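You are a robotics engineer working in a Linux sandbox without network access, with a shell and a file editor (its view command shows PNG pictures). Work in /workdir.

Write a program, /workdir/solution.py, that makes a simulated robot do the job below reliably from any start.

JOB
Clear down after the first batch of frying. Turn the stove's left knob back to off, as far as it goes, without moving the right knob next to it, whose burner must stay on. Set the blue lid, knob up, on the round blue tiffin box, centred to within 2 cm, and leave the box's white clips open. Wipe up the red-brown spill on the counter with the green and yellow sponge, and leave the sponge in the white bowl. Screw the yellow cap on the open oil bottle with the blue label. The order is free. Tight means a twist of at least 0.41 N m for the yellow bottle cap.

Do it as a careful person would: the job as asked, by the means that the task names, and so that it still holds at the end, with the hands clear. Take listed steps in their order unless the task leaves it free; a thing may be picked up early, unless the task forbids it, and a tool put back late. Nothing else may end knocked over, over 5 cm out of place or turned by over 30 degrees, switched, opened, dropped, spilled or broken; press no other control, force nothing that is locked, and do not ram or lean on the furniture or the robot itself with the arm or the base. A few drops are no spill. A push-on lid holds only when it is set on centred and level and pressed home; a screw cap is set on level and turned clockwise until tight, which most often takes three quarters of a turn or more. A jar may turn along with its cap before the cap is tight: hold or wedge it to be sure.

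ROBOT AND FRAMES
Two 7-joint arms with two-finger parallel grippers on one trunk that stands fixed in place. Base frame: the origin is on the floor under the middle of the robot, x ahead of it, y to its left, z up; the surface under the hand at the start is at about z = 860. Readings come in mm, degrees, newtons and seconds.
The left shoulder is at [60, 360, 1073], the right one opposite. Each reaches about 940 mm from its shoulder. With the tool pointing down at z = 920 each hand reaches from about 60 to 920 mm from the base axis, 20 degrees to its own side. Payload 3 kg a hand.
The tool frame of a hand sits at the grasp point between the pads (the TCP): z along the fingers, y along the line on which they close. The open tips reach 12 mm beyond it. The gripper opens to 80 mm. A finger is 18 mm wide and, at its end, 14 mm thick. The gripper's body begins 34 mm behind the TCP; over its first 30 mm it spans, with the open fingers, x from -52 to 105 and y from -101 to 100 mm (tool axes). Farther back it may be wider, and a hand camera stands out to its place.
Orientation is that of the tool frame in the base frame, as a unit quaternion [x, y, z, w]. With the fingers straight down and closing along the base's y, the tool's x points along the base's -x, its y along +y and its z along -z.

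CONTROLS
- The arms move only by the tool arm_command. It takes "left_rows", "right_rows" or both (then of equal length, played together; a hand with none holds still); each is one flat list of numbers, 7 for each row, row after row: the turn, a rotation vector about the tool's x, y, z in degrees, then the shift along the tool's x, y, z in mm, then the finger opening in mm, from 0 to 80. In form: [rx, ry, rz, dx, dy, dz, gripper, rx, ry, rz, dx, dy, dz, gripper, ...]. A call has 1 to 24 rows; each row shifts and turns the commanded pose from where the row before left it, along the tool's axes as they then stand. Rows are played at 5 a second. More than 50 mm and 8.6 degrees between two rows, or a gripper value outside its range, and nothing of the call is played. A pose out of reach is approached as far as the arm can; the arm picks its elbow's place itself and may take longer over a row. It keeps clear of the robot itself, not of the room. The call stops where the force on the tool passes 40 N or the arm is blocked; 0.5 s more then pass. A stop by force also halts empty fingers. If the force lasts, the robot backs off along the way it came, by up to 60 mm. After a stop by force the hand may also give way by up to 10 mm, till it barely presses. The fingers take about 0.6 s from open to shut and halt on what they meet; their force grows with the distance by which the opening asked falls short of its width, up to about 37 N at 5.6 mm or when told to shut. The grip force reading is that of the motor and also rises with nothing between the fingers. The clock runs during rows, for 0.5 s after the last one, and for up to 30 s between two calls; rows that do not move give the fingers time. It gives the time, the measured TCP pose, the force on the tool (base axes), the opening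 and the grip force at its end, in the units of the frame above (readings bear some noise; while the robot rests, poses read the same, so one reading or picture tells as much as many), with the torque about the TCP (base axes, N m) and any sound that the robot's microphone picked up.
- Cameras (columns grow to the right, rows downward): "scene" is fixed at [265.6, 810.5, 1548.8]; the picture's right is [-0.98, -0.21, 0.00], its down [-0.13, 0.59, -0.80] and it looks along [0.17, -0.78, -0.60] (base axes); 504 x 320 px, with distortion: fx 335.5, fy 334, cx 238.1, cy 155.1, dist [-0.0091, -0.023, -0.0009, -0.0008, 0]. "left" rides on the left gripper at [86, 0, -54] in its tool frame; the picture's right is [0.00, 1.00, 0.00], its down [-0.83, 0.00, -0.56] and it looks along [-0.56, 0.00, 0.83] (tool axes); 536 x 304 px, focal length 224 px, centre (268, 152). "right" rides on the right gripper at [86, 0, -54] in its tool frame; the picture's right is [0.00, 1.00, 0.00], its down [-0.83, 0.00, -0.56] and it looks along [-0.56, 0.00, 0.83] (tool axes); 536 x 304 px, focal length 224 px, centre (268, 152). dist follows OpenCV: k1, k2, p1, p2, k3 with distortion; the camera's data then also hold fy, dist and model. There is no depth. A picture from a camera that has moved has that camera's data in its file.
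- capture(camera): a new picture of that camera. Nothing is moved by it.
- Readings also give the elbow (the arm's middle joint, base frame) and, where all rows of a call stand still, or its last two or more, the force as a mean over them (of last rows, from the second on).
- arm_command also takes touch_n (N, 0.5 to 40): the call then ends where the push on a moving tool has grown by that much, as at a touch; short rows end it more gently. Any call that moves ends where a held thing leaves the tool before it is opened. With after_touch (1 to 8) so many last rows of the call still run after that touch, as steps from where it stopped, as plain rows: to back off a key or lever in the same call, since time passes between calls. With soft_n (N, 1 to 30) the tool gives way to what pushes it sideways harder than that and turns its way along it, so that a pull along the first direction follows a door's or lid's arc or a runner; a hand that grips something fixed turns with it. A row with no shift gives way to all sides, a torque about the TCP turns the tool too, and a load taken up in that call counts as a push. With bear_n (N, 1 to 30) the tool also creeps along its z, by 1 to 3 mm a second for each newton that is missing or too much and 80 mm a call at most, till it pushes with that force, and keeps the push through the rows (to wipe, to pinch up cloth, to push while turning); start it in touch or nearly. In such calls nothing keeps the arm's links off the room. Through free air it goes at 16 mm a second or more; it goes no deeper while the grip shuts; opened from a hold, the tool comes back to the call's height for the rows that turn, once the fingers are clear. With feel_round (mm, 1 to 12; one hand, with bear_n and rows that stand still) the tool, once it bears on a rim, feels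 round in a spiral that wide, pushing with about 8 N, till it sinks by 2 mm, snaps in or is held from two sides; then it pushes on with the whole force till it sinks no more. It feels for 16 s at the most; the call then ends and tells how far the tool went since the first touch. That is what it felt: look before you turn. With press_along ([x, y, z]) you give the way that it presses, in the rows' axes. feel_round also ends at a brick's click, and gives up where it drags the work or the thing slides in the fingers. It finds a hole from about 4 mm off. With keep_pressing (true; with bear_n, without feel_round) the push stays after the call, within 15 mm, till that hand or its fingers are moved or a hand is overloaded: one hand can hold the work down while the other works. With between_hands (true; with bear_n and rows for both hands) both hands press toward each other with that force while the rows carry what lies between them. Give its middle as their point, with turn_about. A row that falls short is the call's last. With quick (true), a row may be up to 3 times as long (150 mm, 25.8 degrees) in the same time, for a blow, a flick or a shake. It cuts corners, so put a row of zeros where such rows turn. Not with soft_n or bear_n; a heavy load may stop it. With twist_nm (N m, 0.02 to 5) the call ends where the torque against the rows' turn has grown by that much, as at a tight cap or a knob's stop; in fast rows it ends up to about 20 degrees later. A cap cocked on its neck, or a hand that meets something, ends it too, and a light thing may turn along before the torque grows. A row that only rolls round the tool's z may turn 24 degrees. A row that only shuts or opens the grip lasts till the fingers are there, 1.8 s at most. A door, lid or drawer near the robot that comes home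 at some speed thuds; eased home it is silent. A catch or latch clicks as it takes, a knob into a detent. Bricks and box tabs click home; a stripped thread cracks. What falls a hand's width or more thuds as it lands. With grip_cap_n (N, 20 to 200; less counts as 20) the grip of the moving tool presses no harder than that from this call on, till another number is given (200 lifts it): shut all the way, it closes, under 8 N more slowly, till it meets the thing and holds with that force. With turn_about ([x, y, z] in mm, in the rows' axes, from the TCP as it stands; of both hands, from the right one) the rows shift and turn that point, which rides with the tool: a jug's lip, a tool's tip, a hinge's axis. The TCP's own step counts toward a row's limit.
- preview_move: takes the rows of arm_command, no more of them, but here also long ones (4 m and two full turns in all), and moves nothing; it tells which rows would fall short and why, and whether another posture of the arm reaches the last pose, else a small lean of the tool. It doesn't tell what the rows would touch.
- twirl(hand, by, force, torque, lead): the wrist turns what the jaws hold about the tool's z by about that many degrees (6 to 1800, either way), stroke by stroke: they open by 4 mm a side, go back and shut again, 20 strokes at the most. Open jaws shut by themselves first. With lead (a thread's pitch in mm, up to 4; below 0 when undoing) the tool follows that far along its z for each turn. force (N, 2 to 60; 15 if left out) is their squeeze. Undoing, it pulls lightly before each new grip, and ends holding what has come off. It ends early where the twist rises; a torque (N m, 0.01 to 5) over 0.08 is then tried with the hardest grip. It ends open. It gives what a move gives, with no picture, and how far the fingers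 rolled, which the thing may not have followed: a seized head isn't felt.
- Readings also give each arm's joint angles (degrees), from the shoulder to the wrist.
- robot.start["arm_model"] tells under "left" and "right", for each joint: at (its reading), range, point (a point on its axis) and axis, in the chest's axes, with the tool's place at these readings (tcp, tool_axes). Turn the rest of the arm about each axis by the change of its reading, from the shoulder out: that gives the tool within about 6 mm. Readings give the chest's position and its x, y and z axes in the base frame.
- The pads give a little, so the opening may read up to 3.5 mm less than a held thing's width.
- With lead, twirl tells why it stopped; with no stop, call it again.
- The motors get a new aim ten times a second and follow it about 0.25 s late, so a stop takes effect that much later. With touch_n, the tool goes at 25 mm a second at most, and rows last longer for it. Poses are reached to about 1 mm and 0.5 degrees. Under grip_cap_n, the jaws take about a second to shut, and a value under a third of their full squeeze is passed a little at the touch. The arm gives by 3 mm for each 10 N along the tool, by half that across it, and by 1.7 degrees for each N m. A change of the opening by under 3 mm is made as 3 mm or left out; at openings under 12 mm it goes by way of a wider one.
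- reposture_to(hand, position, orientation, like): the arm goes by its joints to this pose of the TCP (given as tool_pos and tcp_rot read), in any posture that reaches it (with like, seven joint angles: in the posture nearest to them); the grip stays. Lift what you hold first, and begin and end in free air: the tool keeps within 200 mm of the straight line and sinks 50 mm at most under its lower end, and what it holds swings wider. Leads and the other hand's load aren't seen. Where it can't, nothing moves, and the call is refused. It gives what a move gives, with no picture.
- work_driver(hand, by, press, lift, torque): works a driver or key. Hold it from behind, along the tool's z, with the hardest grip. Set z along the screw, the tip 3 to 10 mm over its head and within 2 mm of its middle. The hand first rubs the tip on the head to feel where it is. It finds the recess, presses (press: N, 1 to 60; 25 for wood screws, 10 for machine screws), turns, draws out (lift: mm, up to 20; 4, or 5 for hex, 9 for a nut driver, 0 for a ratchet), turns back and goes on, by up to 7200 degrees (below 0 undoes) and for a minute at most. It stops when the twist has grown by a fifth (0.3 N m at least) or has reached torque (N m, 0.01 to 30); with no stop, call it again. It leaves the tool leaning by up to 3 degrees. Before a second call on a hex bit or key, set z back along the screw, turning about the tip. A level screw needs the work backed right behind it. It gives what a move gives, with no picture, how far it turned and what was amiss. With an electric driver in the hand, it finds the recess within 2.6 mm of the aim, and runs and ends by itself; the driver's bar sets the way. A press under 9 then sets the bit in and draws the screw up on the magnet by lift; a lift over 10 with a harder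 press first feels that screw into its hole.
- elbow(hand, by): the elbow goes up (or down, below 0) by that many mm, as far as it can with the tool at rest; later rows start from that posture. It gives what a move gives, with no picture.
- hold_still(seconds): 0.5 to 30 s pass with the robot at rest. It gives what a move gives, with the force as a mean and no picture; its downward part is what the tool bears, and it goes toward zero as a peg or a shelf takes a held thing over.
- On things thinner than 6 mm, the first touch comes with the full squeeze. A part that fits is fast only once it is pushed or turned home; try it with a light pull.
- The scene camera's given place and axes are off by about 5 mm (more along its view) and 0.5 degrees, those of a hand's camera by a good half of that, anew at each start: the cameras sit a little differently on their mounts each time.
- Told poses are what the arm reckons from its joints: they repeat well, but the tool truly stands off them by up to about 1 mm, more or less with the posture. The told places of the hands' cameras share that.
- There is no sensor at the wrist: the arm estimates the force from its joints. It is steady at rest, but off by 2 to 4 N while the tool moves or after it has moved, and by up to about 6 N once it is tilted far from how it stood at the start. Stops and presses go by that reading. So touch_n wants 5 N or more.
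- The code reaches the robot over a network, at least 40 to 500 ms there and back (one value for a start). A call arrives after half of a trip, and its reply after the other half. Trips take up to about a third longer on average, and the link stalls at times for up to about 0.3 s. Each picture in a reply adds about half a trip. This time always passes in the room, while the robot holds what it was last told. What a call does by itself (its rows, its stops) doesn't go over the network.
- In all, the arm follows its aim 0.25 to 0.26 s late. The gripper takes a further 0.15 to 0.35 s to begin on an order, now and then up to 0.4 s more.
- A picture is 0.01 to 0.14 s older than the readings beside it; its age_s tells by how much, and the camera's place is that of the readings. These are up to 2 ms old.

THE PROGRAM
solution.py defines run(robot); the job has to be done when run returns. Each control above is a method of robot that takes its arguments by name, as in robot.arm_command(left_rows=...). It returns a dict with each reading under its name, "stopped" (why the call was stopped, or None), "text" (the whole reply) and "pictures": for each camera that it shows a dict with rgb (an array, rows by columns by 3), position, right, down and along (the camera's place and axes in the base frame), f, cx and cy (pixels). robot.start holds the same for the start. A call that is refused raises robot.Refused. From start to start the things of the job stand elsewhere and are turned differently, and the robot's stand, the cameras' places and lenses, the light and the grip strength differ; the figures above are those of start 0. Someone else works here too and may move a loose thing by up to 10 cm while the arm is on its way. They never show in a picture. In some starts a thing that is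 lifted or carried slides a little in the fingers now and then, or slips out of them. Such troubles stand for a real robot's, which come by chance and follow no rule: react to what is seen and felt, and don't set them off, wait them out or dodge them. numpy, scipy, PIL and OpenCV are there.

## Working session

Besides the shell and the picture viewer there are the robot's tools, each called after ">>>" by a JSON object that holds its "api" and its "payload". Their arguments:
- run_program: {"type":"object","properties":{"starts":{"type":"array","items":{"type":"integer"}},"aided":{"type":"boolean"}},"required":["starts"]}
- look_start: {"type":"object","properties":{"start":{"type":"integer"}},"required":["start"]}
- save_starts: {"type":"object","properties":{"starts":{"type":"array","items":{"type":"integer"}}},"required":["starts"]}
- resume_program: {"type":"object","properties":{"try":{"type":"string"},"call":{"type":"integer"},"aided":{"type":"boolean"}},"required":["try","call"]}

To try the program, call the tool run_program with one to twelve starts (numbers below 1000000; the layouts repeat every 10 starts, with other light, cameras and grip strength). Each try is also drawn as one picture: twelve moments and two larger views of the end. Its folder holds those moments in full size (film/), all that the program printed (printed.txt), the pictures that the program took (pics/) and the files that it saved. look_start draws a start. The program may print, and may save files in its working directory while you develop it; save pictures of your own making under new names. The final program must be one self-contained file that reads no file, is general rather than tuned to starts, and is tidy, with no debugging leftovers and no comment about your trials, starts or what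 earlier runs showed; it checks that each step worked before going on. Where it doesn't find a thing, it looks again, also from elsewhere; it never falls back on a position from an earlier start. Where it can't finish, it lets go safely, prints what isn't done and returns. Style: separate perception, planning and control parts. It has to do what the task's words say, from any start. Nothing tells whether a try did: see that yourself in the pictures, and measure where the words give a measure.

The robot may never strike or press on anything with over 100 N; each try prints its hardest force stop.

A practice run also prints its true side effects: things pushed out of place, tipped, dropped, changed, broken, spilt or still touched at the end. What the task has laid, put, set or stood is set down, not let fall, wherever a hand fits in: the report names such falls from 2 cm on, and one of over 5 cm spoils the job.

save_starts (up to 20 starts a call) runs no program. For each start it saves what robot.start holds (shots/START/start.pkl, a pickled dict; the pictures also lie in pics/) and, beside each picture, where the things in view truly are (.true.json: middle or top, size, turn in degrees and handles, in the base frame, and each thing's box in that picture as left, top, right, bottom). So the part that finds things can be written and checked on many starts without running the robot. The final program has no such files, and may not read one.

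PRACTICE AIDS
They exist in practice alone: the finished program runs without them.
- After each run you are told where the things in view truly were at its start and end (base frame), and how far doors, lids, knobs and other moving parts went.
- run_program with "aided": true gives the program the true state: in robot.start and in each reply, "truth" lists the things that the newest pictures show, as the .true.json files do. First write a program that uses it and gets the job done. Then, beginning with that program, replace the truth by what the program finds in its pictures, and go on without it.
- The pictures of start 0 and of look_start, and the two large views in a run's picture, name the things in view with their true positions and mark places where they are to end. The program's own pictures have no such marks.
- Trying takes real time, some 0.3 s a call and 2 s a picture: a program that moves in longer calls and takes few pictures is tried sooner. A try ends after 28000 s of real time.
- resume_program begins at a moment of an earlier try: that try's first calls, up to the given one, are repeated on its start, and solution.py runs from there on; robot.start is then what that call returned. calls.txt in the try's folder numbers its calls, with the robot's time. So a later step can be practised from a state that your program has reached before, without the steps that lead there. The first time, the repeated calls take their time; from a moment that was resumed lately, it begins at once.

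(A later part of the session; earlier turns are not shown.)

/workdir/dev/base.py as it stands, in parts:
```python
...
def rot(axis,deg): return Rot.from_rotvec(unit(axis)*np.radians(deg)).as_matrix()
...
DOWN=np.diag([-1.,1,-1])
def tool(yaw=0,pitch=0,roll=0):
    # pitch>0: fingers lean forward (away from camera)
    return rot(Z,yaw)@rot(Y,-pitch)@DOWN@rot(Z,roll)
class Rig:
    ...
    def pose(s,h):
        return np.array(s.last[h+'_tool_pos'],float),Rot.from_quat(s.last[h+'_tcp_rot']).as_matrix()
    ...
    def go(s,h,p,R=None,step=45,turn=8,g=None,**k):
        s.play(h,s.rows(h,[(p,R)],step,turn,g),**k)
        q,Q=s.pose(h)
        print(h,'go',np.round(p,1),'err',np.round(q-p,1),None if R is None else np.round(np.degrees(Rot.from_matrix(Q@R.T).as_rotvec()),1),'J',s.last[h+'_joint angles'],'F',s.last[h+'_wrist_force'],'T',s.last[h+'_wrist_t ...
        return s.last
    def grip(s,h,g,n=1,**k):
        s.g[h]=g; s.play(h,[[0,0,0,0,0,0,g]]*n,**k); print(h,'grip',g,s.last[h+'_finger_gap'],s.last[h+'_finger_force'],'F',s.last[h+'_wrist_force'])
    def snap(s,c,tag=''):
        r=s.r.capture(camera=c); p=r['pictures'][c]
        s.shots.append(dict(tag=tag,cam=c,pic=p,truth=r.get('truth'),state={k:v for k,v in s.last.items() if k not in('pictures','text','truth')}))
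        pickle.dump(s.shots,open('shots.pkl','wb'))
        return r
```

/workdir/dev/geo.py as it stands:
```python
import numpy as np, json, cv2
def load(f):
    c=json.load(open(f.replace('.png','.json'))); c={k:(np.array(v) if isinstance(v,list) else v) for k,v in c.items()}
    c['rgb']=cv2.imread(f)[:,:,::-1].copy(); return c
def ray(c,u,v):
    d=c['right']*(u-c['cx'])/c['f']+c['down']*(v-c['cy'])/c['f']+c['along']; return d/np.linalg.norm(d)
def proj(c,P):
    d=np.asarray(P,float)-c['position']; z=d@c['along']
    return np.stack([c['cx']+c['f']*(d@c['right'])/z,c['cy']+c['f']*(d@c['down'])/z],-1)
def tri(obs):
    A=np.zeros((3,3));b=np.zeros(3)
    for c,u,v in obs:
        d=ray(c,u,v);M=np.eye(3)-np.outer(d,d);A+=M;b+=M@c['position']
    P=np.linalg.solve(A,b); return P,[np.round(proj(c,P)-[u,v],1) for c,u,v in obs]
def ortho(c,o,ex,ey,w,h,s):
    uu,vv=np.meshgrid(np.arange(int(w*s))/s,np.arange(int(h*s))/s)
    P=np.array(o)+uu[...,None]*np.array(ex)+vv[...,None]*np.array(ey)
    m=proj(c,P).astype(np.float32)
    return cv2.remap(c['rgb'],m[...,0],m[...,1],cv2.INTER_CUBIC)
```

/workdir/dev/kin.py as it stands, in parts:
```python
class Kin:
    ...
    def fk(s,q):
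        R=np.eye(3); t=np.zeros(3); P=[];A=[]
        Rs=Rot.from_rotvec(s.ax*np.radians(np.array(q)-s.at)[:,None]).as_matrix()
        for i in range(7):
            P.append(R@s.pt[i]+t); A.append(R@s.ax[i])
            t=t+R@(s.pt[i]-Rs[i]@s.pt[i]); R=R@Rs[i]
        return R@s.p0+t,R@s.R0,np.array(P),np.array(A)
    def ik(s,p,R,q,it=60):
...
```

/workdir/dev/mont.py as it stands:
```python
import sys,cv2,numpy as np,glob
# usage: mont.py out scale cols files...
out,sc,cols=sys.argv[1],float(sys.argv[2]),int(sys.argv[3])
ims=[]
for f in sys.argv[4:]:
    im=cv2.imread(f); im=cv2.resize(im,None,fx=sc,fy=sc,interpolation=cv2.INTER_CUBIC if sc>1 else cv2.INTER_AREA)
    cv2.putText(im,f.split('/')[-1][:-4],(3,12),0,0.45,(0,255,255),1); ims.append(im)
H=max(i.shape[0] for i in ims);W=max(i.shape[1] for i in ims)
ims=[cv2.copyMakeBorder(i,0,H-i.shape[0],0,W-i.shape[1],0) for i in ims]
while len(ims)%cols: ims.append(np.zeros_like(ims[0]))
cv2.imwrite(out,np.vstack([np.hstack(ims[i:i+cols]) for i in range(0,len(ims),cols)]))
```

View /workdir/dev/a.png

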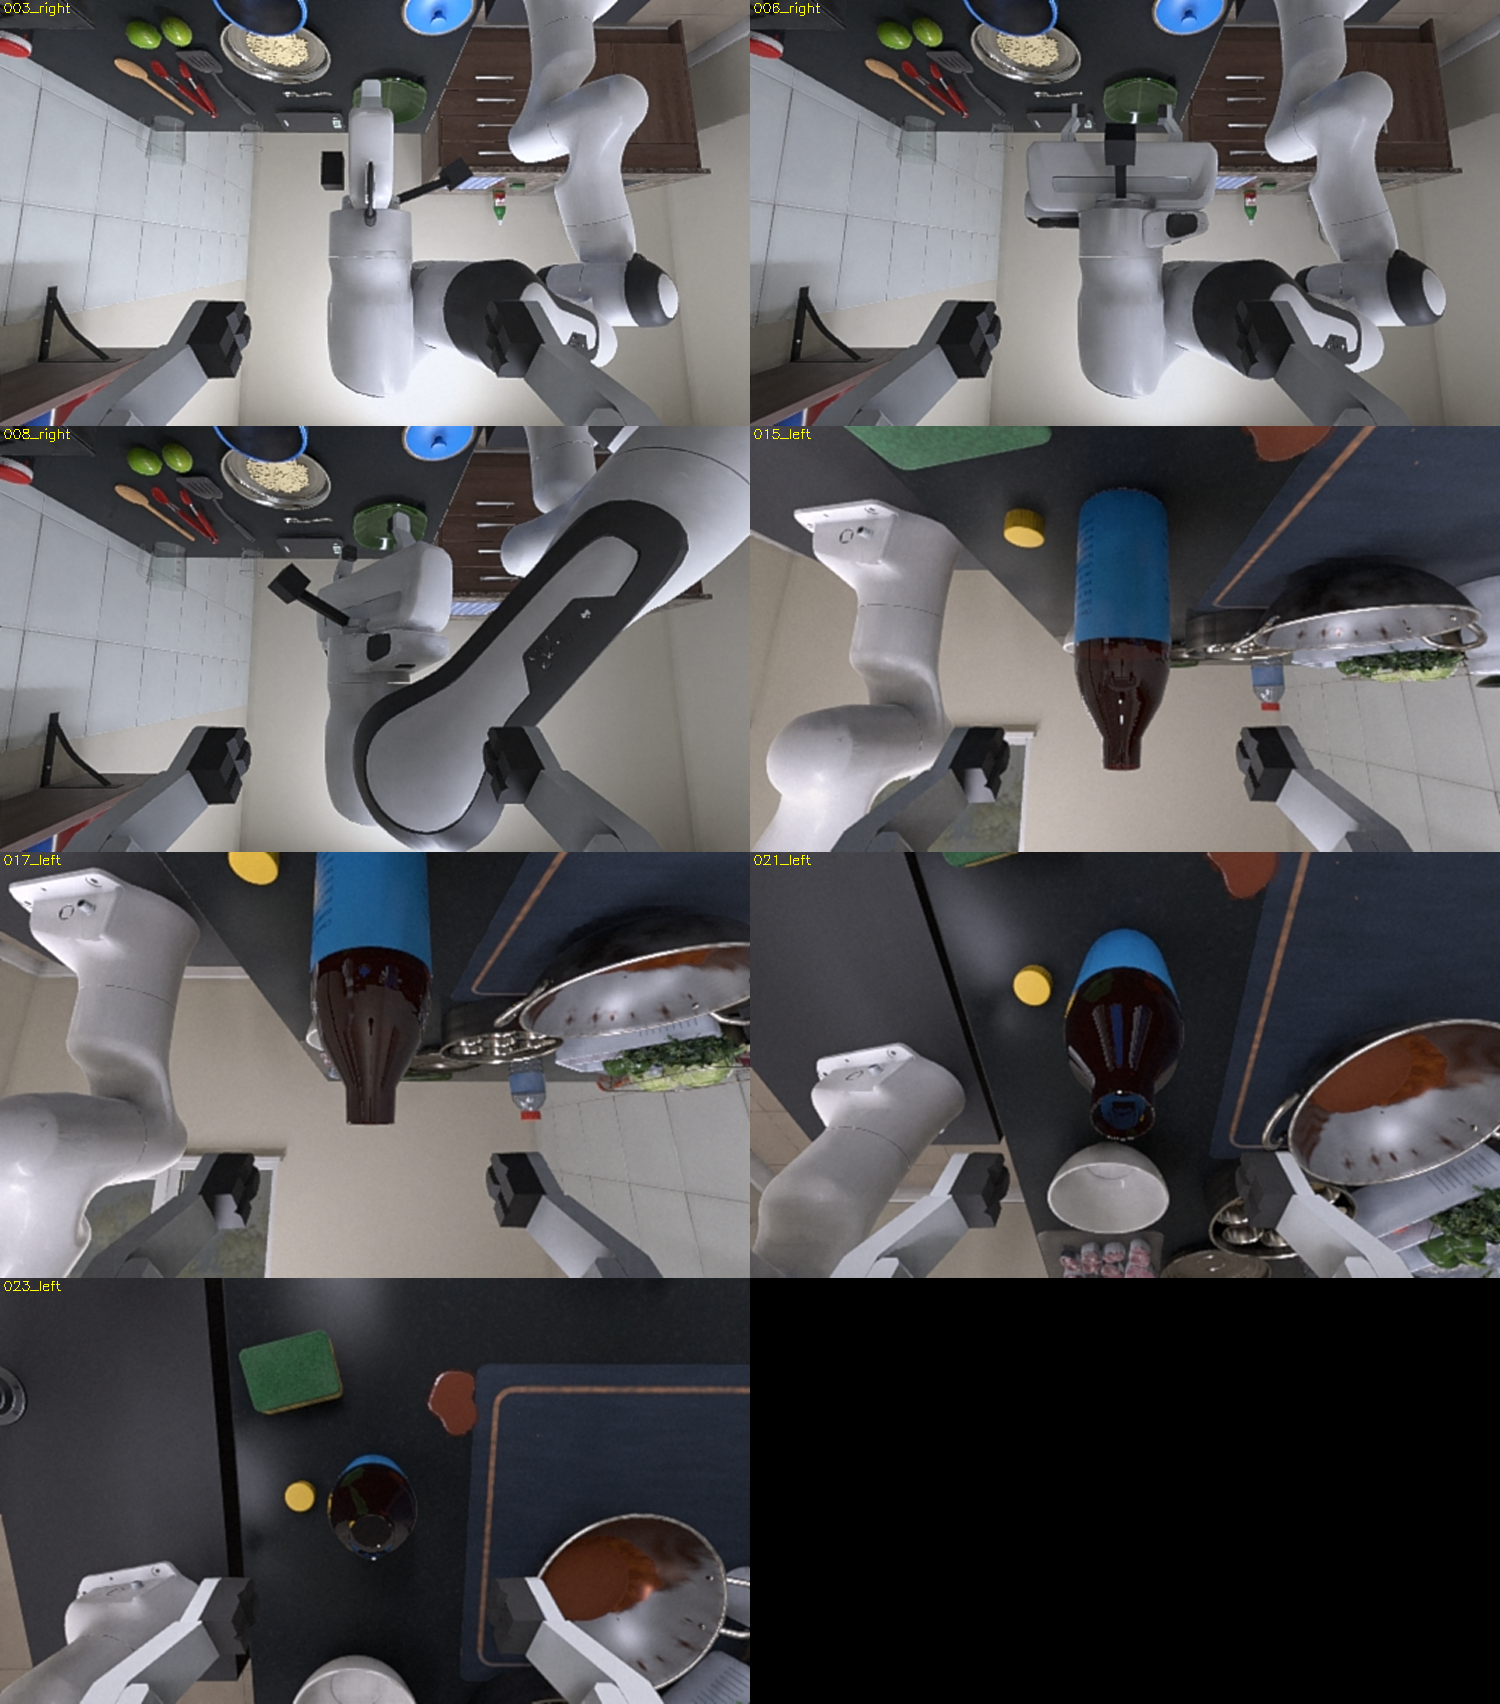

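```bash
cd /workdir; cat >> dev/geo.py <<'E'
def grid(im,s,x0,y0,dx,dy,step=20):
    im=im.copy(); h,w=im.shape[:2]
    for v in np.arange(-1400,1400,step):
        u=(v-x0)*dx*s
        if 0<=u<w: cv2.line(im,(int(u),0),(int(u),h),(255,255,0),1) if v%100==0 else cv2.line(im,(int(u),0),(int(u),8),(255,255,0),1); cv2.putText(im,str(v),(int(u)-10,20),0,.35,(255,0,0),1)
        u=(v-y0)*dy*s
        if 0<=u<h: cv2.line(im,(0,int(u)),(w,int(u)),(255,255,0),1) if v%100==0 else cv2.line(im,(0,int(u)),(8,int(u)),(255,255,0),1); cv2.putText(im,str(v),(10,int(u)+4),0,.35,(255,0,0),1)
    return im
E
python3 - <<'E'
import sys; sys.path.insert(0,'dev')
from geo import *
P='runs/004_start0/pics/'
a=load(P+'003_right.png');b=load(P+'006_right.png');c=load(P+'015_left.png');d=load(P+'017_left.png')
s=2.2
A=grid(ortho(a,[450+100,100,1180+330],[-1,0,0],[0,0,-1],260,360,s),s,-100,330,1,-1)
B=grid(ortho(b,[450+130,100,1180+330],[-1,0,0],[0,0,-1],260,360,s),s,-130,330,1,-1)
s=3.3
C=grid(ortho(c,[406-60,-117,860+220],[1,0,0],[0,0,-1],120,240,s),s,-60,220,1,-1)
im=np.hstack([A[:792],B[:792],C[:792]])
cv2.imwrite('dev/a.png',(255*(im/255.)**.7).astype(np.uint8)[:,:,::-1])
s=4
D=ortho(d,[406-60,-117,860+220],[1,0,0],[0,0,-1],120,120,s).astype(int)
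for z in range(206,140,-4):
    row=D[int((220-z)*s),:,1]; k=np.where(row<95)[0]
    print(z,(k.min()/s-60,k.max()/s-60) if len(k) else None)
E
python3 dev/mont.py dev/b.png 1.4 2 $(ls runs/004_start0/pics/*.png | tail -n 4)
```

```text
206 None
202 (np.float64(-14.75), np.float64(10.25))
198 (np.float64(-15.0), np.float64(10.5))
194 (np.float64(-15.25), np.float64(11.0))
190 (np.float64(-15.25), np.float64(11.0))
186 (np.float64(-15.5), np.float64(11.25))
182 (np.float64(-16.25), np.float64(12.0))
178 (np.float64(-26.25), np.float64(59.75))
174 (np.float64(-25.5), np.float64(59.75))
170 (np.float64(-26.25), np.float64(59.75))
166 (np.float64(-26.0), np.float64(59.75))
162 (np.float64(-38.0), np.float64(58.5))
158 (np.float64(-39.75), np.float64(59.75))
154 (np.float64(-45.25), np.float64(59.75))
150 (np.float64(-48.25), np.float64(59.75))
146 (np.float64(-51.5), np.float64(59.75))
142 (np.float64(-54.5), np.float64(59.75))
```

View /workdir/dev/a.png

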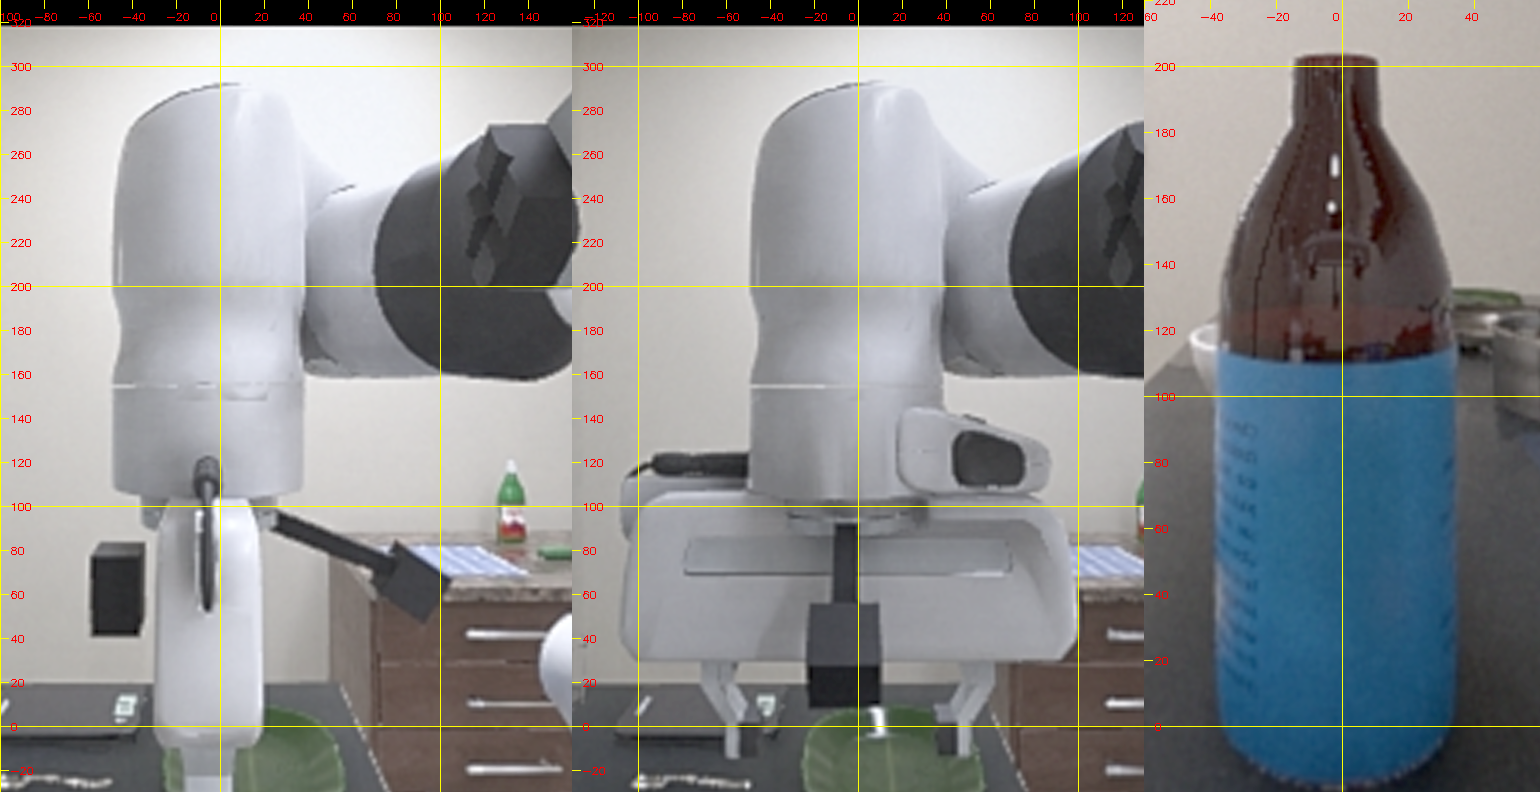

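View /workdir/dev/b.png

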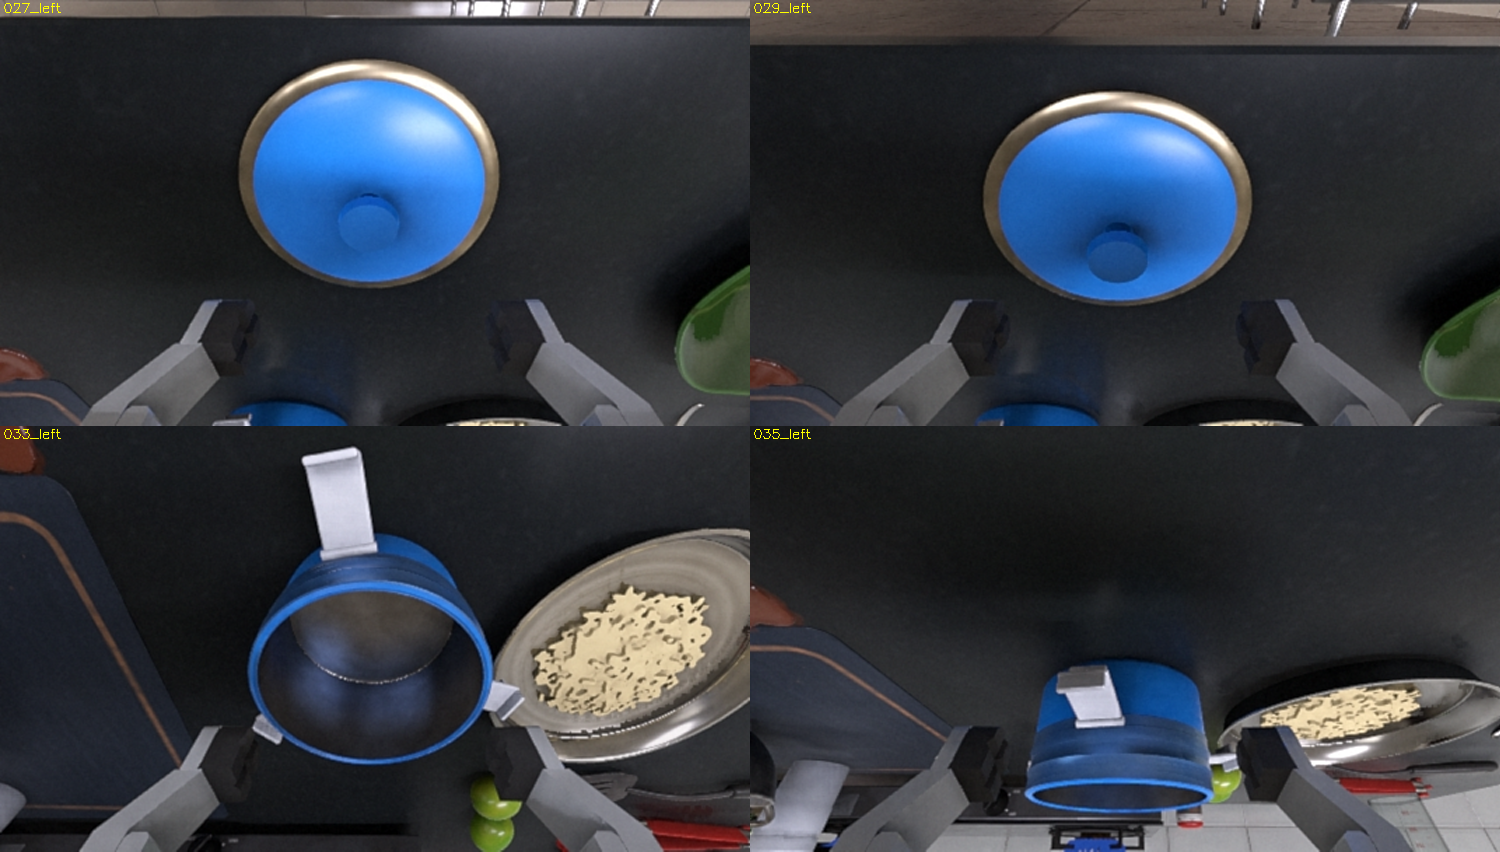

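```bash
cd /workdir; cat > dev/hold_explore.py <<'E'
exec(open('dev/base.py').read()); exec(open('dev/kin.py').read())
st=pickle.load(open('shots/0/start.pkl','rb'))
rng=np.random.default_rng(0)
def lowest(K,q):
    p,R,P,A=K.fk(q); w=P[5]
    out={}
    def cyl(c,ax,r): return c[2]-r*np.sqrt(max(0,1-ax[2]**2))
    out['wrist']=min(cyl(w+A[5]*t,A[5],55) for t in (-115,50))
    out['elbow']=P[3][2]-90
    out['l7']=min(cyl(p-R[:,2]*t,R[:,2],46) for t in (105,293))
    return out,P
for h in ('left','right'):
  K=Kin(st,h)
  for b in ([314,-173],[475,-112],[400,-71]):
    print(h,b)
    for az in (range(-150,1,20) if h=='left' else range(30,151,20)):
      for up in (0,1):
        R=rot(Z,az)@rot(Y,-82)@DOWN@rot(Z,180*up)
        p=np.array([*b,960.])-8*R[:,2]
        best=None
        for t in range(14):
            q,ok=K.ik(p,R,rng.uniform(K.lim[:,0]*.7,K.lim[:,1]*.7) if t else K.at)
            if not ok: continue
            lo,P=lowest(K,q); m=np.minimum(q-K.lim[:,0],K.lim[:,1]-q).min()
            sc=min(min(lo.values())-860,m*4)-0.02*np.abs(q-K.at).sum()
            if best is None or sc>best[0]: best=(sc,q,lo,P,m)
        if best and best[0]>30: print('  az',az,'camup',up,np.round(best[1]),{k:int(v) for k,v in best[2].items()},'elbow',np.round(best[3][3]),'wr',np.round(best[3][5]),int(best[4]))
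E
python3 dev/hold_explore.py
```

```text
left [314, -173]
  az -150 camup 0 [  45.   33.   -2.  106.   73.   95. -141.] {'wrist': 983, 'elbow': 1203, 'l7': 930} elbow [ 232.  191. 1293.] wr [ 462.  -23. 1058.] 66
  az -150 camup 1 [ 22.  35.  25. 107.  63.  85.  42.] {'wrist': 980, 'elbow': 1196, 'l7': 930} elbow [ 273.  235. 1287.] wr [ 461.  -20. 1054.] 63
  az -130 camup 0 [  24.   25.   23.  122.   84.   73. -145.] {'wrist': 987, 'elbow': 1236, 'l7': 930} elbow [ 233.  248. 1326.] wr [ 405.   15. 1061.] 52
  az -130 camup 1 [ 24.  25.  23. 122.  84.  73.  36.] {'wrist': 987, 'elbow': 1236, 'l7': 930} elbow [ 234.  248. 1326.] wr [ 405.   15. 1061.] 52
  az -110 camup 0 [   8.   22.   43.  132.  105.   57. -155.] {'wrist': 997, 'elbow': 1254, 'l7': 930} elbow [ 224.  280. 1344.] wr [ 348.   29. 1069.] 41
  az -110 camup 1 [ 31.  17.  18. 133. 109.  64.  27.] {'wrist': 995, 'elbow': 1262, 'l7': 930} elbow [ 189.  251. 1353.] wr [ 345.   31. 1067.] 41
  az -90 camup 0 [  41.   11.   14.  139.  139.   57. -163.] {'wrist': 1006, 'elbow': 1276, 'l7': 930} elbow [ 153.  251. 1367.] wr [ 288.   28. 1073.] 25
  az -90 camup 1 [ 36.  12.  19. 139. 138.  56.  16.] {'wrist': 1007, 'elbow': 1276, 'l7': 930} elbow [ 157.  254. 1366.] wr [ 289.   28. 1074.] 25
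  az -30 camup 1 [  30.   18.   47.  139. -131.   72.  -30.] {'wrist': 959, 'elbow': 1265, 'l7': 930} elbow [ 163.  232. 1355.] wr [ 161.  -33. 1065.] 32
  az -10 camup 1 [  73.   19.    9.  129. -103.   76.  -32.] {'wrist': 955, 'elbow': 1254, 'l7': 930} elbow [ 100.  182. 1344.] wr [ 123.  -91. 1064.] 45
left [475, -112]
  az -150 camup 0 [ -11.   69.   61.   84.   20.   85. -114.] {'wrist': 956, 'elbow': 1059, 'l7': 930} elbow [ 377.  349. 1149.] wr [ 615.   62. 1025.] 30
  az -150 camup 1 [ 20.  49.  14.  81.  56. 103.  48.] {'wrist': 974, 'elbow': 1131, 'l7': 930} elbow [ 327.  243. 1221.] wr [ 620.   47. 1048.] 50
  az -130 camup 0 [  -5.   44.   42.  103.   56.   73. -132.] {'wrist': 973, 'elbow': 1167, 'l7': 930} elbow [ 328.  329. 1257.] wr [ 556.   87. 1048.] 54
  az -130 camup 1 [ 18.  36.  13. 102.  71.  86.  43.] {'wrist': 979, 'elbow': 1189, 'l7': 930} elbow [ 294.  263. 1280.] wr [ 560.   83. 1054.] 62
  az -110 camup 0 [  50.   28.  -21.  118.  100.   84. -142.] {'wrist': 985, 'elbow': 1226, 'l7': 930} elbow [ 221.  214. 1316.] wr [ 494.   97. 1059.] 56
  az -110 camup 1 [ 19.  27.  13. 117.  91.  72.  37.] {'wrist': 986, 'elbow': 1228, 'l7': 930} elbow [ 256.  271. 1318.] wr [ 495.   97. 1060.] 56
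  az -90 camup 0 [  65.   22.  -31.  129.  122.   73. -147.] {'wrist': 989, 'elbow': 1249, 'l7': 930} elbow [ 175.  210. 1340.] wr [ 427.   91. 1063.] 41
  az -90 camup 1 [ 23.  20.  13. 128. 115.  61.  28.] {'wrist': 995, 'elbow': 1252, 'l7': 930} elbow [ 221.  271. 1343.] wr [ 434.   90. 1067.] 46
  az -70 camup 0 [  72.   17.  -30.  134.  147.   59. -156.] {'wrist': 999, 'elbow': 1263, 'l7': 930} elbow [ 149.  219. 1354.] wr [ 373.   65. 1070.] 16
  az -70 camup 1 [ 29.  16.  13. 133. 145.  53.  15.] {'wrist': 1008, 'elbow': 1265, 'l7': 930} elbow [ 193.  265. 1356.] wr [ 385.   69. 1074.] 19
  az -30 camup 1 [  35.   16.   19.  134. -151.   56.  -19.] {'wrist': 982, 'elbow': 1266, 'l7': 930} elbow [ 175.  246. 1357.] wr [ 315.   14. 1072.] 13
  az -10 camup 1 [  26.   22.   35.  130. -126.   72.  -33.] {'wrist': 954, 'elbow': 1250, 'l7': 930} elbow [ 201.  236. 1340.] wr [ 284.  -29. 1063.] 37
left [400, -71]
  az -150 camup 0 [  -5.   42.   41.  106.   44.   87. -133.] {'wrist': 975, 'elbow': 1175, 'l7': 930} elbow [ 322.  327. 1265.] wr [ 545.   87. 1050.] 56
  az -150 camup 1 [ 20.  35.  11. 104.  58.  99.  39.] {'wrist': 983, 'elbow': 1196, 'l7': 930} elbow [ 285.  259. 1287.] wr [ 548.   78. 1058.] 64
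  az -130 camup 0 [  17.   25.   13.  120.   73.   85. -144.] {'wrist': 986, 'elbow': 1235, 'l7': 930} elbow [ 251.  281. 1326.] wr [ 491.  117. 1061.] 53
  az -130 camup 1 [ 20.  25.  10. 120.  74.  86.  36.] {'wrist': 987, 'elbow': 1235, 'l7': 930} elbow [ 249.  276. 1326.] wr [ 491.  117. 1061.] 53
  az -110 camup 0 [   4.   18.   28.  134.   92.   70. -150.] {'wrist': 992, 'elbow': 1261, 'l7': 930} elbow [ 223.  309. 1351.] wr [ 428.  134. 1065.] 40
  az -110 camup 1 [ 22.  16.  10. 134.  95.  75.  30.] {'wrist': 992, 'elbow': 1264, 'l7': 930} elbow [ 208.  285. 1354.] wr [ 428.  134. 1065.] 40
  az -90 camup 0 [ -61.  -50.  100.  148.  145.  100. -131.] {'wrist': 973, 'elbow': 1174, 'l7': 930} elbow [   8.  101. 1265.] wr [ 334.  134. 1047.] 19
  az -90 camup 1 [ 27.   9.  10. 143. 120.  65.  23.] {'wrist': 1000, 'elbow': 1282, 'l7': 930} elbow [ 170.  288. 1372.] wr [ 366.  131. 1070.] 30
  az -70 camup 0 [ 152.  -17. -109.  147.  148.   51. -180.] {'wrist': 1021, 'elbow': 1277, 'l7': 929} elbow [ 200.  346. 1368.] wr [ 331.  117. 1077.] 12
  az -70 camup 1 [ 33.   5.  12. 148. 150.  58.  12.] {'wrist': 1010, 'elbow': 1290, 'l7': 930} elbow [ 141.  288. 1381.] wr [ 314.  111. 1075.] 14
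  az -30 camup 1 [  20.    7.   39.  149. -146.   62.  -18.] {'wrist': 984, 'elbow': 1289, 'l7': 930} elbow [ 135.  276. 1379.] wr [ 240.   54. 1073.] 18
  az -10 camup 1 [   0.   24.   68.  144. -125.   86.  -34.] {'wrist': 952, 'elbow': 1257, 'l7': 930} elbow [ 219.  282. 1348.] wr [ 209.   13. 1062.] 29
right [314, -173]
  az 110 camup 0 [  -7.   -3.    4.  160.   66.   91. -159.] {'wrist': 978, 'elbow': 1302, 'l7': 930} elbow [ 127. -362. 1393.] wr [ 353. -373. 1071.] 14
  az 110 camup 1 [ 90.  54. -91. 157.  85. 139.  10.] {'wrist': 1001, 'elbow': 1170, 'l7': 930} elbow [ 141. -106. 1261.] wr [ 368. -367. 1076.] 16
  az 130 camup 0 [  -1.    6.    3.  148.   52.   98. -159.] {'wrist': 979, 'elbow': 1288, 'l7': 930} elbow [ 175. -358. 1379.] wr [ 419. -347. 1071.] 26
  az 130 camup 1 [ -4.   6.   6. 148.  52.  98.  21.] {'wrist': 978, 'elbow': 1288, 'l7': 930} elbow [ 175. -360. 1379.] wr [ 419. -348. 1071.] 26
  az 150 camup 0 [ -14.   14.   23.  137.   37.  103. -158.] {'wrist': 976, 'elbow': 1270, 'l7': 930} elbow [ 214. -366. 1361.] wr [ 471. -303. 1071.] 37
  az 150 camup 1 [  6.  13.   3. 136.  40. 105.  20.] {'wrist': 981, 'elbow': 1271, 'l7': 930} elbow [ 212. -341. 1362.] wr [ 473. -299. 1072.] 37
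right [475, -112]
  az 50 camup 0 [  -8.   -4.   29.  160.  148.   63. -166.] {'wrist': 993, 'elbow': 1303, 'l7': 930} elbow [ 113. -326. 1393.] wr [ 329. -252. 1074.] 13
  az 50 camup 1 [103. -28. -87. 157. 144.  46. -10.] {'wrist': 1012, 'elbow': 1262, 'l7': 930} elbow [ 174. -484. 1353.] wr [ 358. -275. 1076.] 17
  az 70 camup 0 [ 106.   58.  -85.  160.  148.  111. -128.] {'wrist': 919, 'elbow': 1144, 'l7': 930} elbow [  64.  -76. 1234.] wr [ 340. -281. 1044.] 14
  az 70 camup 1 [ 11.   1.   2. 154. 117.  70.  22.] {'wrist': 977, 'elbow': 1296, 'l7': 930} elbow [ 148. -341. 1387.] wr [ 376. -290. 1071.] 19
  az 90 camup 0 [ -40.   13.   48.  144.   88.   71. -153.] {'wrist': 966, 'elbow': 1278, 'l7': 930} elbow [ 195. -394. 1368.] wr [ 435. -314. 1068.] 29
  az 90 camup 1 [  5.   9.   2. 144.  93.  79.  27.] {'wrist': 966, 'elbow': 1282, 'l7': 930} elbow [ 189. -346. 1372.] wr [ 435. -314. 1067.] 29
  az 110 camup 0 [  23.   18.  -18.  131.   77.   95. -151.] {'wrist': 962, 'elbow': 1258, 'l7': 930} elbow [ 230. -316. 1348.] wr [ 504. -316. 1066.] 43
  az 110 camup 1 [  2.  17.   3. 131.  73.  90.  31.] {'wrist': 959, 'elbow': 1259, 'l7': 930} elbow [ 233. -348. 1350.] wr [ 502. -317. 1065.] 42
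  az 130 camup 0 [  33.   30.  -28.  115.   66.  112. -153.] {'wrist': 966, 'elbow': 1221, 'l7': 930} elbow [ 266. -274. 1311.] wr [ 574. -292. 1067.] 56
  az 130 camup 1 [  3.  27.   5. 116.  57. 101.  32.] {'wrist': 955, 'elbow': 1228, 'l7': 930} elbow [ 274. -343. 1319.] wr [ 569. -297. 1063.] 57
  az 150 camup 0 [  24.   37.  -16.   99.   51.  120. -154.] {'wrist': 968, 'elbow': 1188, 'l7': 930} elbow [ 300. -277. 1278.] wr [ 630. -246. 1068.] 55
  az 150 camup 1 [  5.  36.   7. 101.  43. 113.  32.] {'wrist': 955, 'elbow': 1192, 'l7': 930} elbow [ 309. -330. 1282.] wr [ 626. -254. 1063.] 63
right [400, -71]
  az 70 camup 0 [ 102.  -33.  -83.  160.  124.   42. -181.] {'wrist': 1021, 'elbow': 1254, 'l7': 930} elbow [ 175. -500. 1345.] wr [ 332. -260. 1077.] 13
  az 70 camup 1 [107. -78. -96. 150. 145.   8. -53.] {'wrist': 969, 'elbow': 1038, 'l7': 930} elbow [ 230. -634. 1128.] wr [ 395. -288. 1043.] 19
  az 90 camup 0 [   3.    1.   13.  155.  101.   76. -156.] {'wrist': 973, 'elbow': 1297, 'l7': 930} elbow [ 144. -337. 1388.] wr [ 365. -272. 1070.] 18
  az 90 camup 1 [ 12.   1.   4. 155. 102.  76.  24.] {'wrist': 973, 'elbow': 1297, 'l7': 930} elbow [ 143. -337. 1388.] wr [ 365. -272. 1070.] 18
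  az 110 camup 0 [  35.   10.  -22.  143.   82.   89. -153.] {'wrist': 967, 'elbow': 1280, 'l7': 929} elbow [ 185. -311. 1371.] wr [ 432. -274. 1068.] 30
  az 110 camup 1 [  8.   9.   5. 144.  80.  85.  27.] {'wrist': 966, 'elbow': 1281, 'l7': 930} elbow [ 190. -335. 1371.] wr [ 431. -274. 1067.] 30
  az 130 camup 0 [  -9.   20.   24.  130.   59.   91. -149.] {'wrist': 957, 'elbow': 1255, 'l7': 930} elbow [ 240. -356. 1346.] wr [ 495. -255. 1064.] 43
  az 130 camup 1 [  7.  18.   7. 130.  62.  95.  29.] {'wrist': 961, 'elbow': 1257, 'l7': 930} elbow [ 234. -329. 1348.] wr [ 497. -254. 1066.] 43
  az 150 camup 0 [ -22.   34.   42.  117.   37.   95. -141.] {'wrist': 942, 'elbow': 1210, 'l7': 930} elbow [ 292. -393. 1301.] wr [ 548. -221. 1057.] 56
  az 150 camup 1 [  1.  28.  17. 116.  45. 103.  32.] {'wrist': 956, 'elbow': 1226, 'l7': 930} elbow [ 276. -332. 1317.] wr [ 552. -213. 1064.] 57
```

```bash
cd /workdir; cat >> dev/base.py <<'E'
def truth(r,name):
    for t in r.get('truth') or []:
        if t['name']==name: return t
def show(r,keys=('stopped',)):
    skip=('left_','right_','chest','t:')
    print('   |',' ; '.join(l for l in r['text'].split('\n') if not l.startswith(skip)))
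E
cat dev/base.py dev/kin.py > solution.py; cat >> solution.py <<'E'
def run(robot):
    g=Rig(robot)
    k=np.array(truth(robot.start,'left stove knob')['centre']); k[0]=929
    h='left'
    g.go(h,k+[-150,0,200],tool(0,25))
    g.go(h,k+[-70,0,60],tool(0,35)); g.snap(h)
    for i in range(3):
        R0=rot(X,-26)@tool(0,25)
        g.go(h,k-35*R0[:,2],R0,g=56)
        g.go(h,k,R0,step=10,touch_n=10)
        g.grip(h,0,grip_cap_n=20); g.grip(h,0,3)
        if i==0: g.snap(h); g.snap('scene')
        for a in (-18,-10,-2,6):
            r=g.go(h,k,rot(X,a)@tool(0,25),turn=2.1,twist_nm=0.6); show(r)
            print('knob',truth(r,'left stove knob'), r['left_finger_gap'])
            if r['stopped']: break
        g.grip(h,56)
        p,R=g.pose(h); g.go(h,p-35*R[:,2],R)
    k2=k+[-70,0,60]
    g.go(h,k2,tool(0,35)); g.snap(h)
    g.go(h,k+[-150,0,200],tool(0,25)); g.snap(h)
E
```

```text
(no output)
```

>>> {"api": "run_program", "payload": {"starts": [2], "aided": true}}

```text
start 2: the program ran to its end; ended at 69 s after 39 calls; force stops 0; side effects: sponge was laid on the spill, not wiped over it; picture: runs/005_start2/film.png
truly, at the start (base frame, mm): left stove knob middle [934.0, 105.0, 906.0], turned to 90.0 degrees (shut 0.0, open 170.0); tiffin lid middle [455.0, 273.0, 879.0], turned -45.0 degrees; blue tiffin box middle [762.0, 283.0, 903.0], turned 23.0 degrees; sponge middle [387.0, 59.0, 876.0]; blue oil bottle middle [436.0, -71.0, 961.0], turned 99.0 degrees; right stove knob middle [934.0, 15.0, 906.0], turned to 90.0 degrees (shut 0.0, open 170.0); mustard cup middle [602.0, -301.0, 885.0], turned -90.0 degrees; kadai pan middle [674.0, -140.0, 908.0], turned -90.0 degrees; spice spoon middle [687.0, -381.0, 907.0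], turned -110.0 degrees; back tiffin clip middle [675.0, 331.0, 906.0], turned to 100.0 degrees (shut 0.0, open 100.0); coriander cup middle [663.0, -311.0, 885.0], turned -90.0 degrees; cumin cup middle [562.0, -350.0, 885.0], turned -90.0 degrees; chilli cup middle [624.0, -359.0, 885.0], turned -90.0 degrees; red bottle cap middle [754.0, -534.0, 1017.0], turned -90.0 degrees; round spice box middle [624.0, -359.0, 890.0], turned -90.0 degrees; turmeric cup middle [685.0, -369.0, 885.0], turned -90.0 degrees
truly, at the end (base frame, mm): left stove knob middle [934.0, 105.0, 906.0], turned to 59.1 degrees (shut 0.0, open 170.0); tiffin lid middle [455.0, 273.0, 879.0], turned -45.0 degrees; blue tiffin box middle [762.0, 283.0, 903.0], turned 23.0 degrees; sponge middle [387.0, 59.0, 876.0]; blue oil bottle middle [436.0, -71.0, 961.0], turned 99.0 degrees; right stove knob middle [934.0, 15.0, 906.0], turned to 90.0 degrees (shut 0.0, open 170.0); front tiffin clip middle [750.0, 184.0, 906.0], turned to 100.0 degrees (shut 0.0, open 100.0); side tiffin clip middle [851.0, 328.0, 906.0], turned to 100.0 degrees (shut 0.0, open 100.0); salt jar lid middle [879.0, -156.0, 967.0], turned -90.0 degrees; blue work mat middle [734.0, -83.0, 861.0], turned -90.0 degrees; back tiffin clip middle [675.0, 331.0, 906.0], turned to 100.0 degrees (shut 0.0, open 100.0); kadai pan middle [674.0, -140.0, 908.0], turned -90.0 degrees; white salt jar middle [879.0, -156.0, 917.0], turned -90.0 degrees; left pan support middle [1078.0, 265.0, 952.0], turned -90.0 degrees; black tawa pan middle [1054.0, -101.0, 993.0], turned 75.0 degrees; mustard cup middle [602.0, -301.0, 885.0], turned -90.0 degrees
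truly, parts that move: left stove knob turns from 0 (shut) to 170 (open) degrees: 90 at the start, 59 to 90 on the way, 59.1 at the end; right stove knob turns from 0 (shut) to 170 (open) degrees: 90 at the start, 90 to 90 on the way, 90 at the end; back tiffin clip turns from 0 (shut) to 100 (open) degrees: 100 at the start, 100 to 100 on the way, 100 at the end; front tiffin clip turns from 0 (shut) to 100 (open) degrees: 100 at the start, 100 to 100 on the way, 100 at the end; side tiffin clip turns from 0 (shut) to 100 (open) degrees: 100 at the start, 100 to 100 on the way, 100 at the end
.   4.   7.7] [-5.7 -0.3 -0. ] J [10.7, 80.0, 14.5, 23.3, 3.6, 47.2, 13.0] F [-5.8, 3.0, 1.7] T [-0.43, -0.07, 0.29]
   | left hand out of reach, approached as far as the arm can: row 2 (row 2: the arm is stretched; short by 4.0 mm and 2.0 degrees) ; left joints allow a turn about the tool's z of: [230.0, -110.0]
knob {'name': 'left stove knob', 'centre': [934.0, 105.0, 906.0], 'handles': [[928.0, 105.0, 906.0]], 'moves': 'turns', 'axis': [-1.0, 0.0, 0.0], 'pivot': [944.0, 105.0, 906.0], 'now': 70.7, 'shut_open': [0.0, 170.0]} 35.6
left go [929. 105. 906.] err [-5.9  3.8  7.8] [-11.8  -0.5   0. ] J [11.1, 79.3, 13.2, 24.3, 2.5, 46.9, 13.9] F [2.3, 2.5, 3.0] T [-0.59, 0.06, 0.23]
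   | left hand out of reach, approached as far as the arm can: row 2 (row 2: the arm is stretched; short by 3.0 mm and 2.0 degrees) ; left joints allow a turn about the tool's z of: [230.0, -110.0]
knob {'name': 'left stove knob', 'centre': [934.0, 105.0, 906.0], 'handles': [[928.0, 105.0, 906.0]], 'moves': 'turns', 'axis': [-1.0, 0.0, 0.0], 'pivot': [944.0, 105.0, 906.0], 'now': 68.7, 'shut_open': [0.0, 170.0]} 35.6
left go [929. 105. 906.] err [-11.    2.4   8.2] [-10.3  -0.8  -0.1] J [13.8, 76.6, 7.1, 27.4, -2.9, 48.0, 17.8] F [12.0, -4.7, 6.9] T [-0.54, -0.17, 0.43]
   | left joints allow a turn about the tool's z of: [230.0, -100.0]
knob {'name': 'left stove knob', 'centre': [934.0, 105.0, 906.0], 'handles': [[928.0, 105.0, 906.0]], 'moves': 'turns', 'axis': [-1.0, 0.0, 0.0], 'pivot': [944.0, 105.0, 906.0], 'now': 61.0, 'shut_open': [0.0, 170.0]} 31.5
left go [929. 105. 906.] err [-16.2   1.1   7. ] [-10.3  -1.   -0.7] J [16.9, 78.4, 1.0, 23.1, -5.5, 52.3, 19.5] F [19.3, -12.3, 7.9] T [-0.37, -0.35, 0.31]
   | left joints allow a turn about the tool's z of: [230.0, -100.0]
knob {'name': 'left stove knob', 'centre': [934.0, 105.0, 906.0], 'handles': [[928.0, 105.0, 906.0]], 'moves': 'turns', 'axis': [-1.0, 0.0, 0.0], 'pivot': [944.0, 105.0, 906.0], 'now': 59.0, 'shut_open': [0.0, 170.0]} 30.9
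left grip 56 55.9 0.0 F [-2.4, 1.1, 0.2]
left go [897.2 108.7 944.3] err [-2.1  4.7 -7.6] [0.5 1.7 0.5] J [16.5, 61.3, 0.8, 50.3, -6.0, 43.8, 21.0] F [-2.9, -0.2, -2.1] T [-0.22, -0.29, 0.2]
left go [859. 105. 966.] err [ 0.  -0.2 -1.4] [ 0.1 -0.  -0.4] J [23.8, 46.7, -7.6, 76.5, -14.0, 24.5, 30.8] F [-3.0, 0.7, 1.4] T [-0.37, -0.03, 0.12]
left go [ 779.  105. 1106.] err [ 0.  -0.1  0.7] [-0.  -0.1  0.2] J [24.1, 25.9, -3.9, 85.1, -9.9, 45.8, 26.7] F [-1.4, 0.1, 0.6] T [-0.16, -0.01, 0.0]
```

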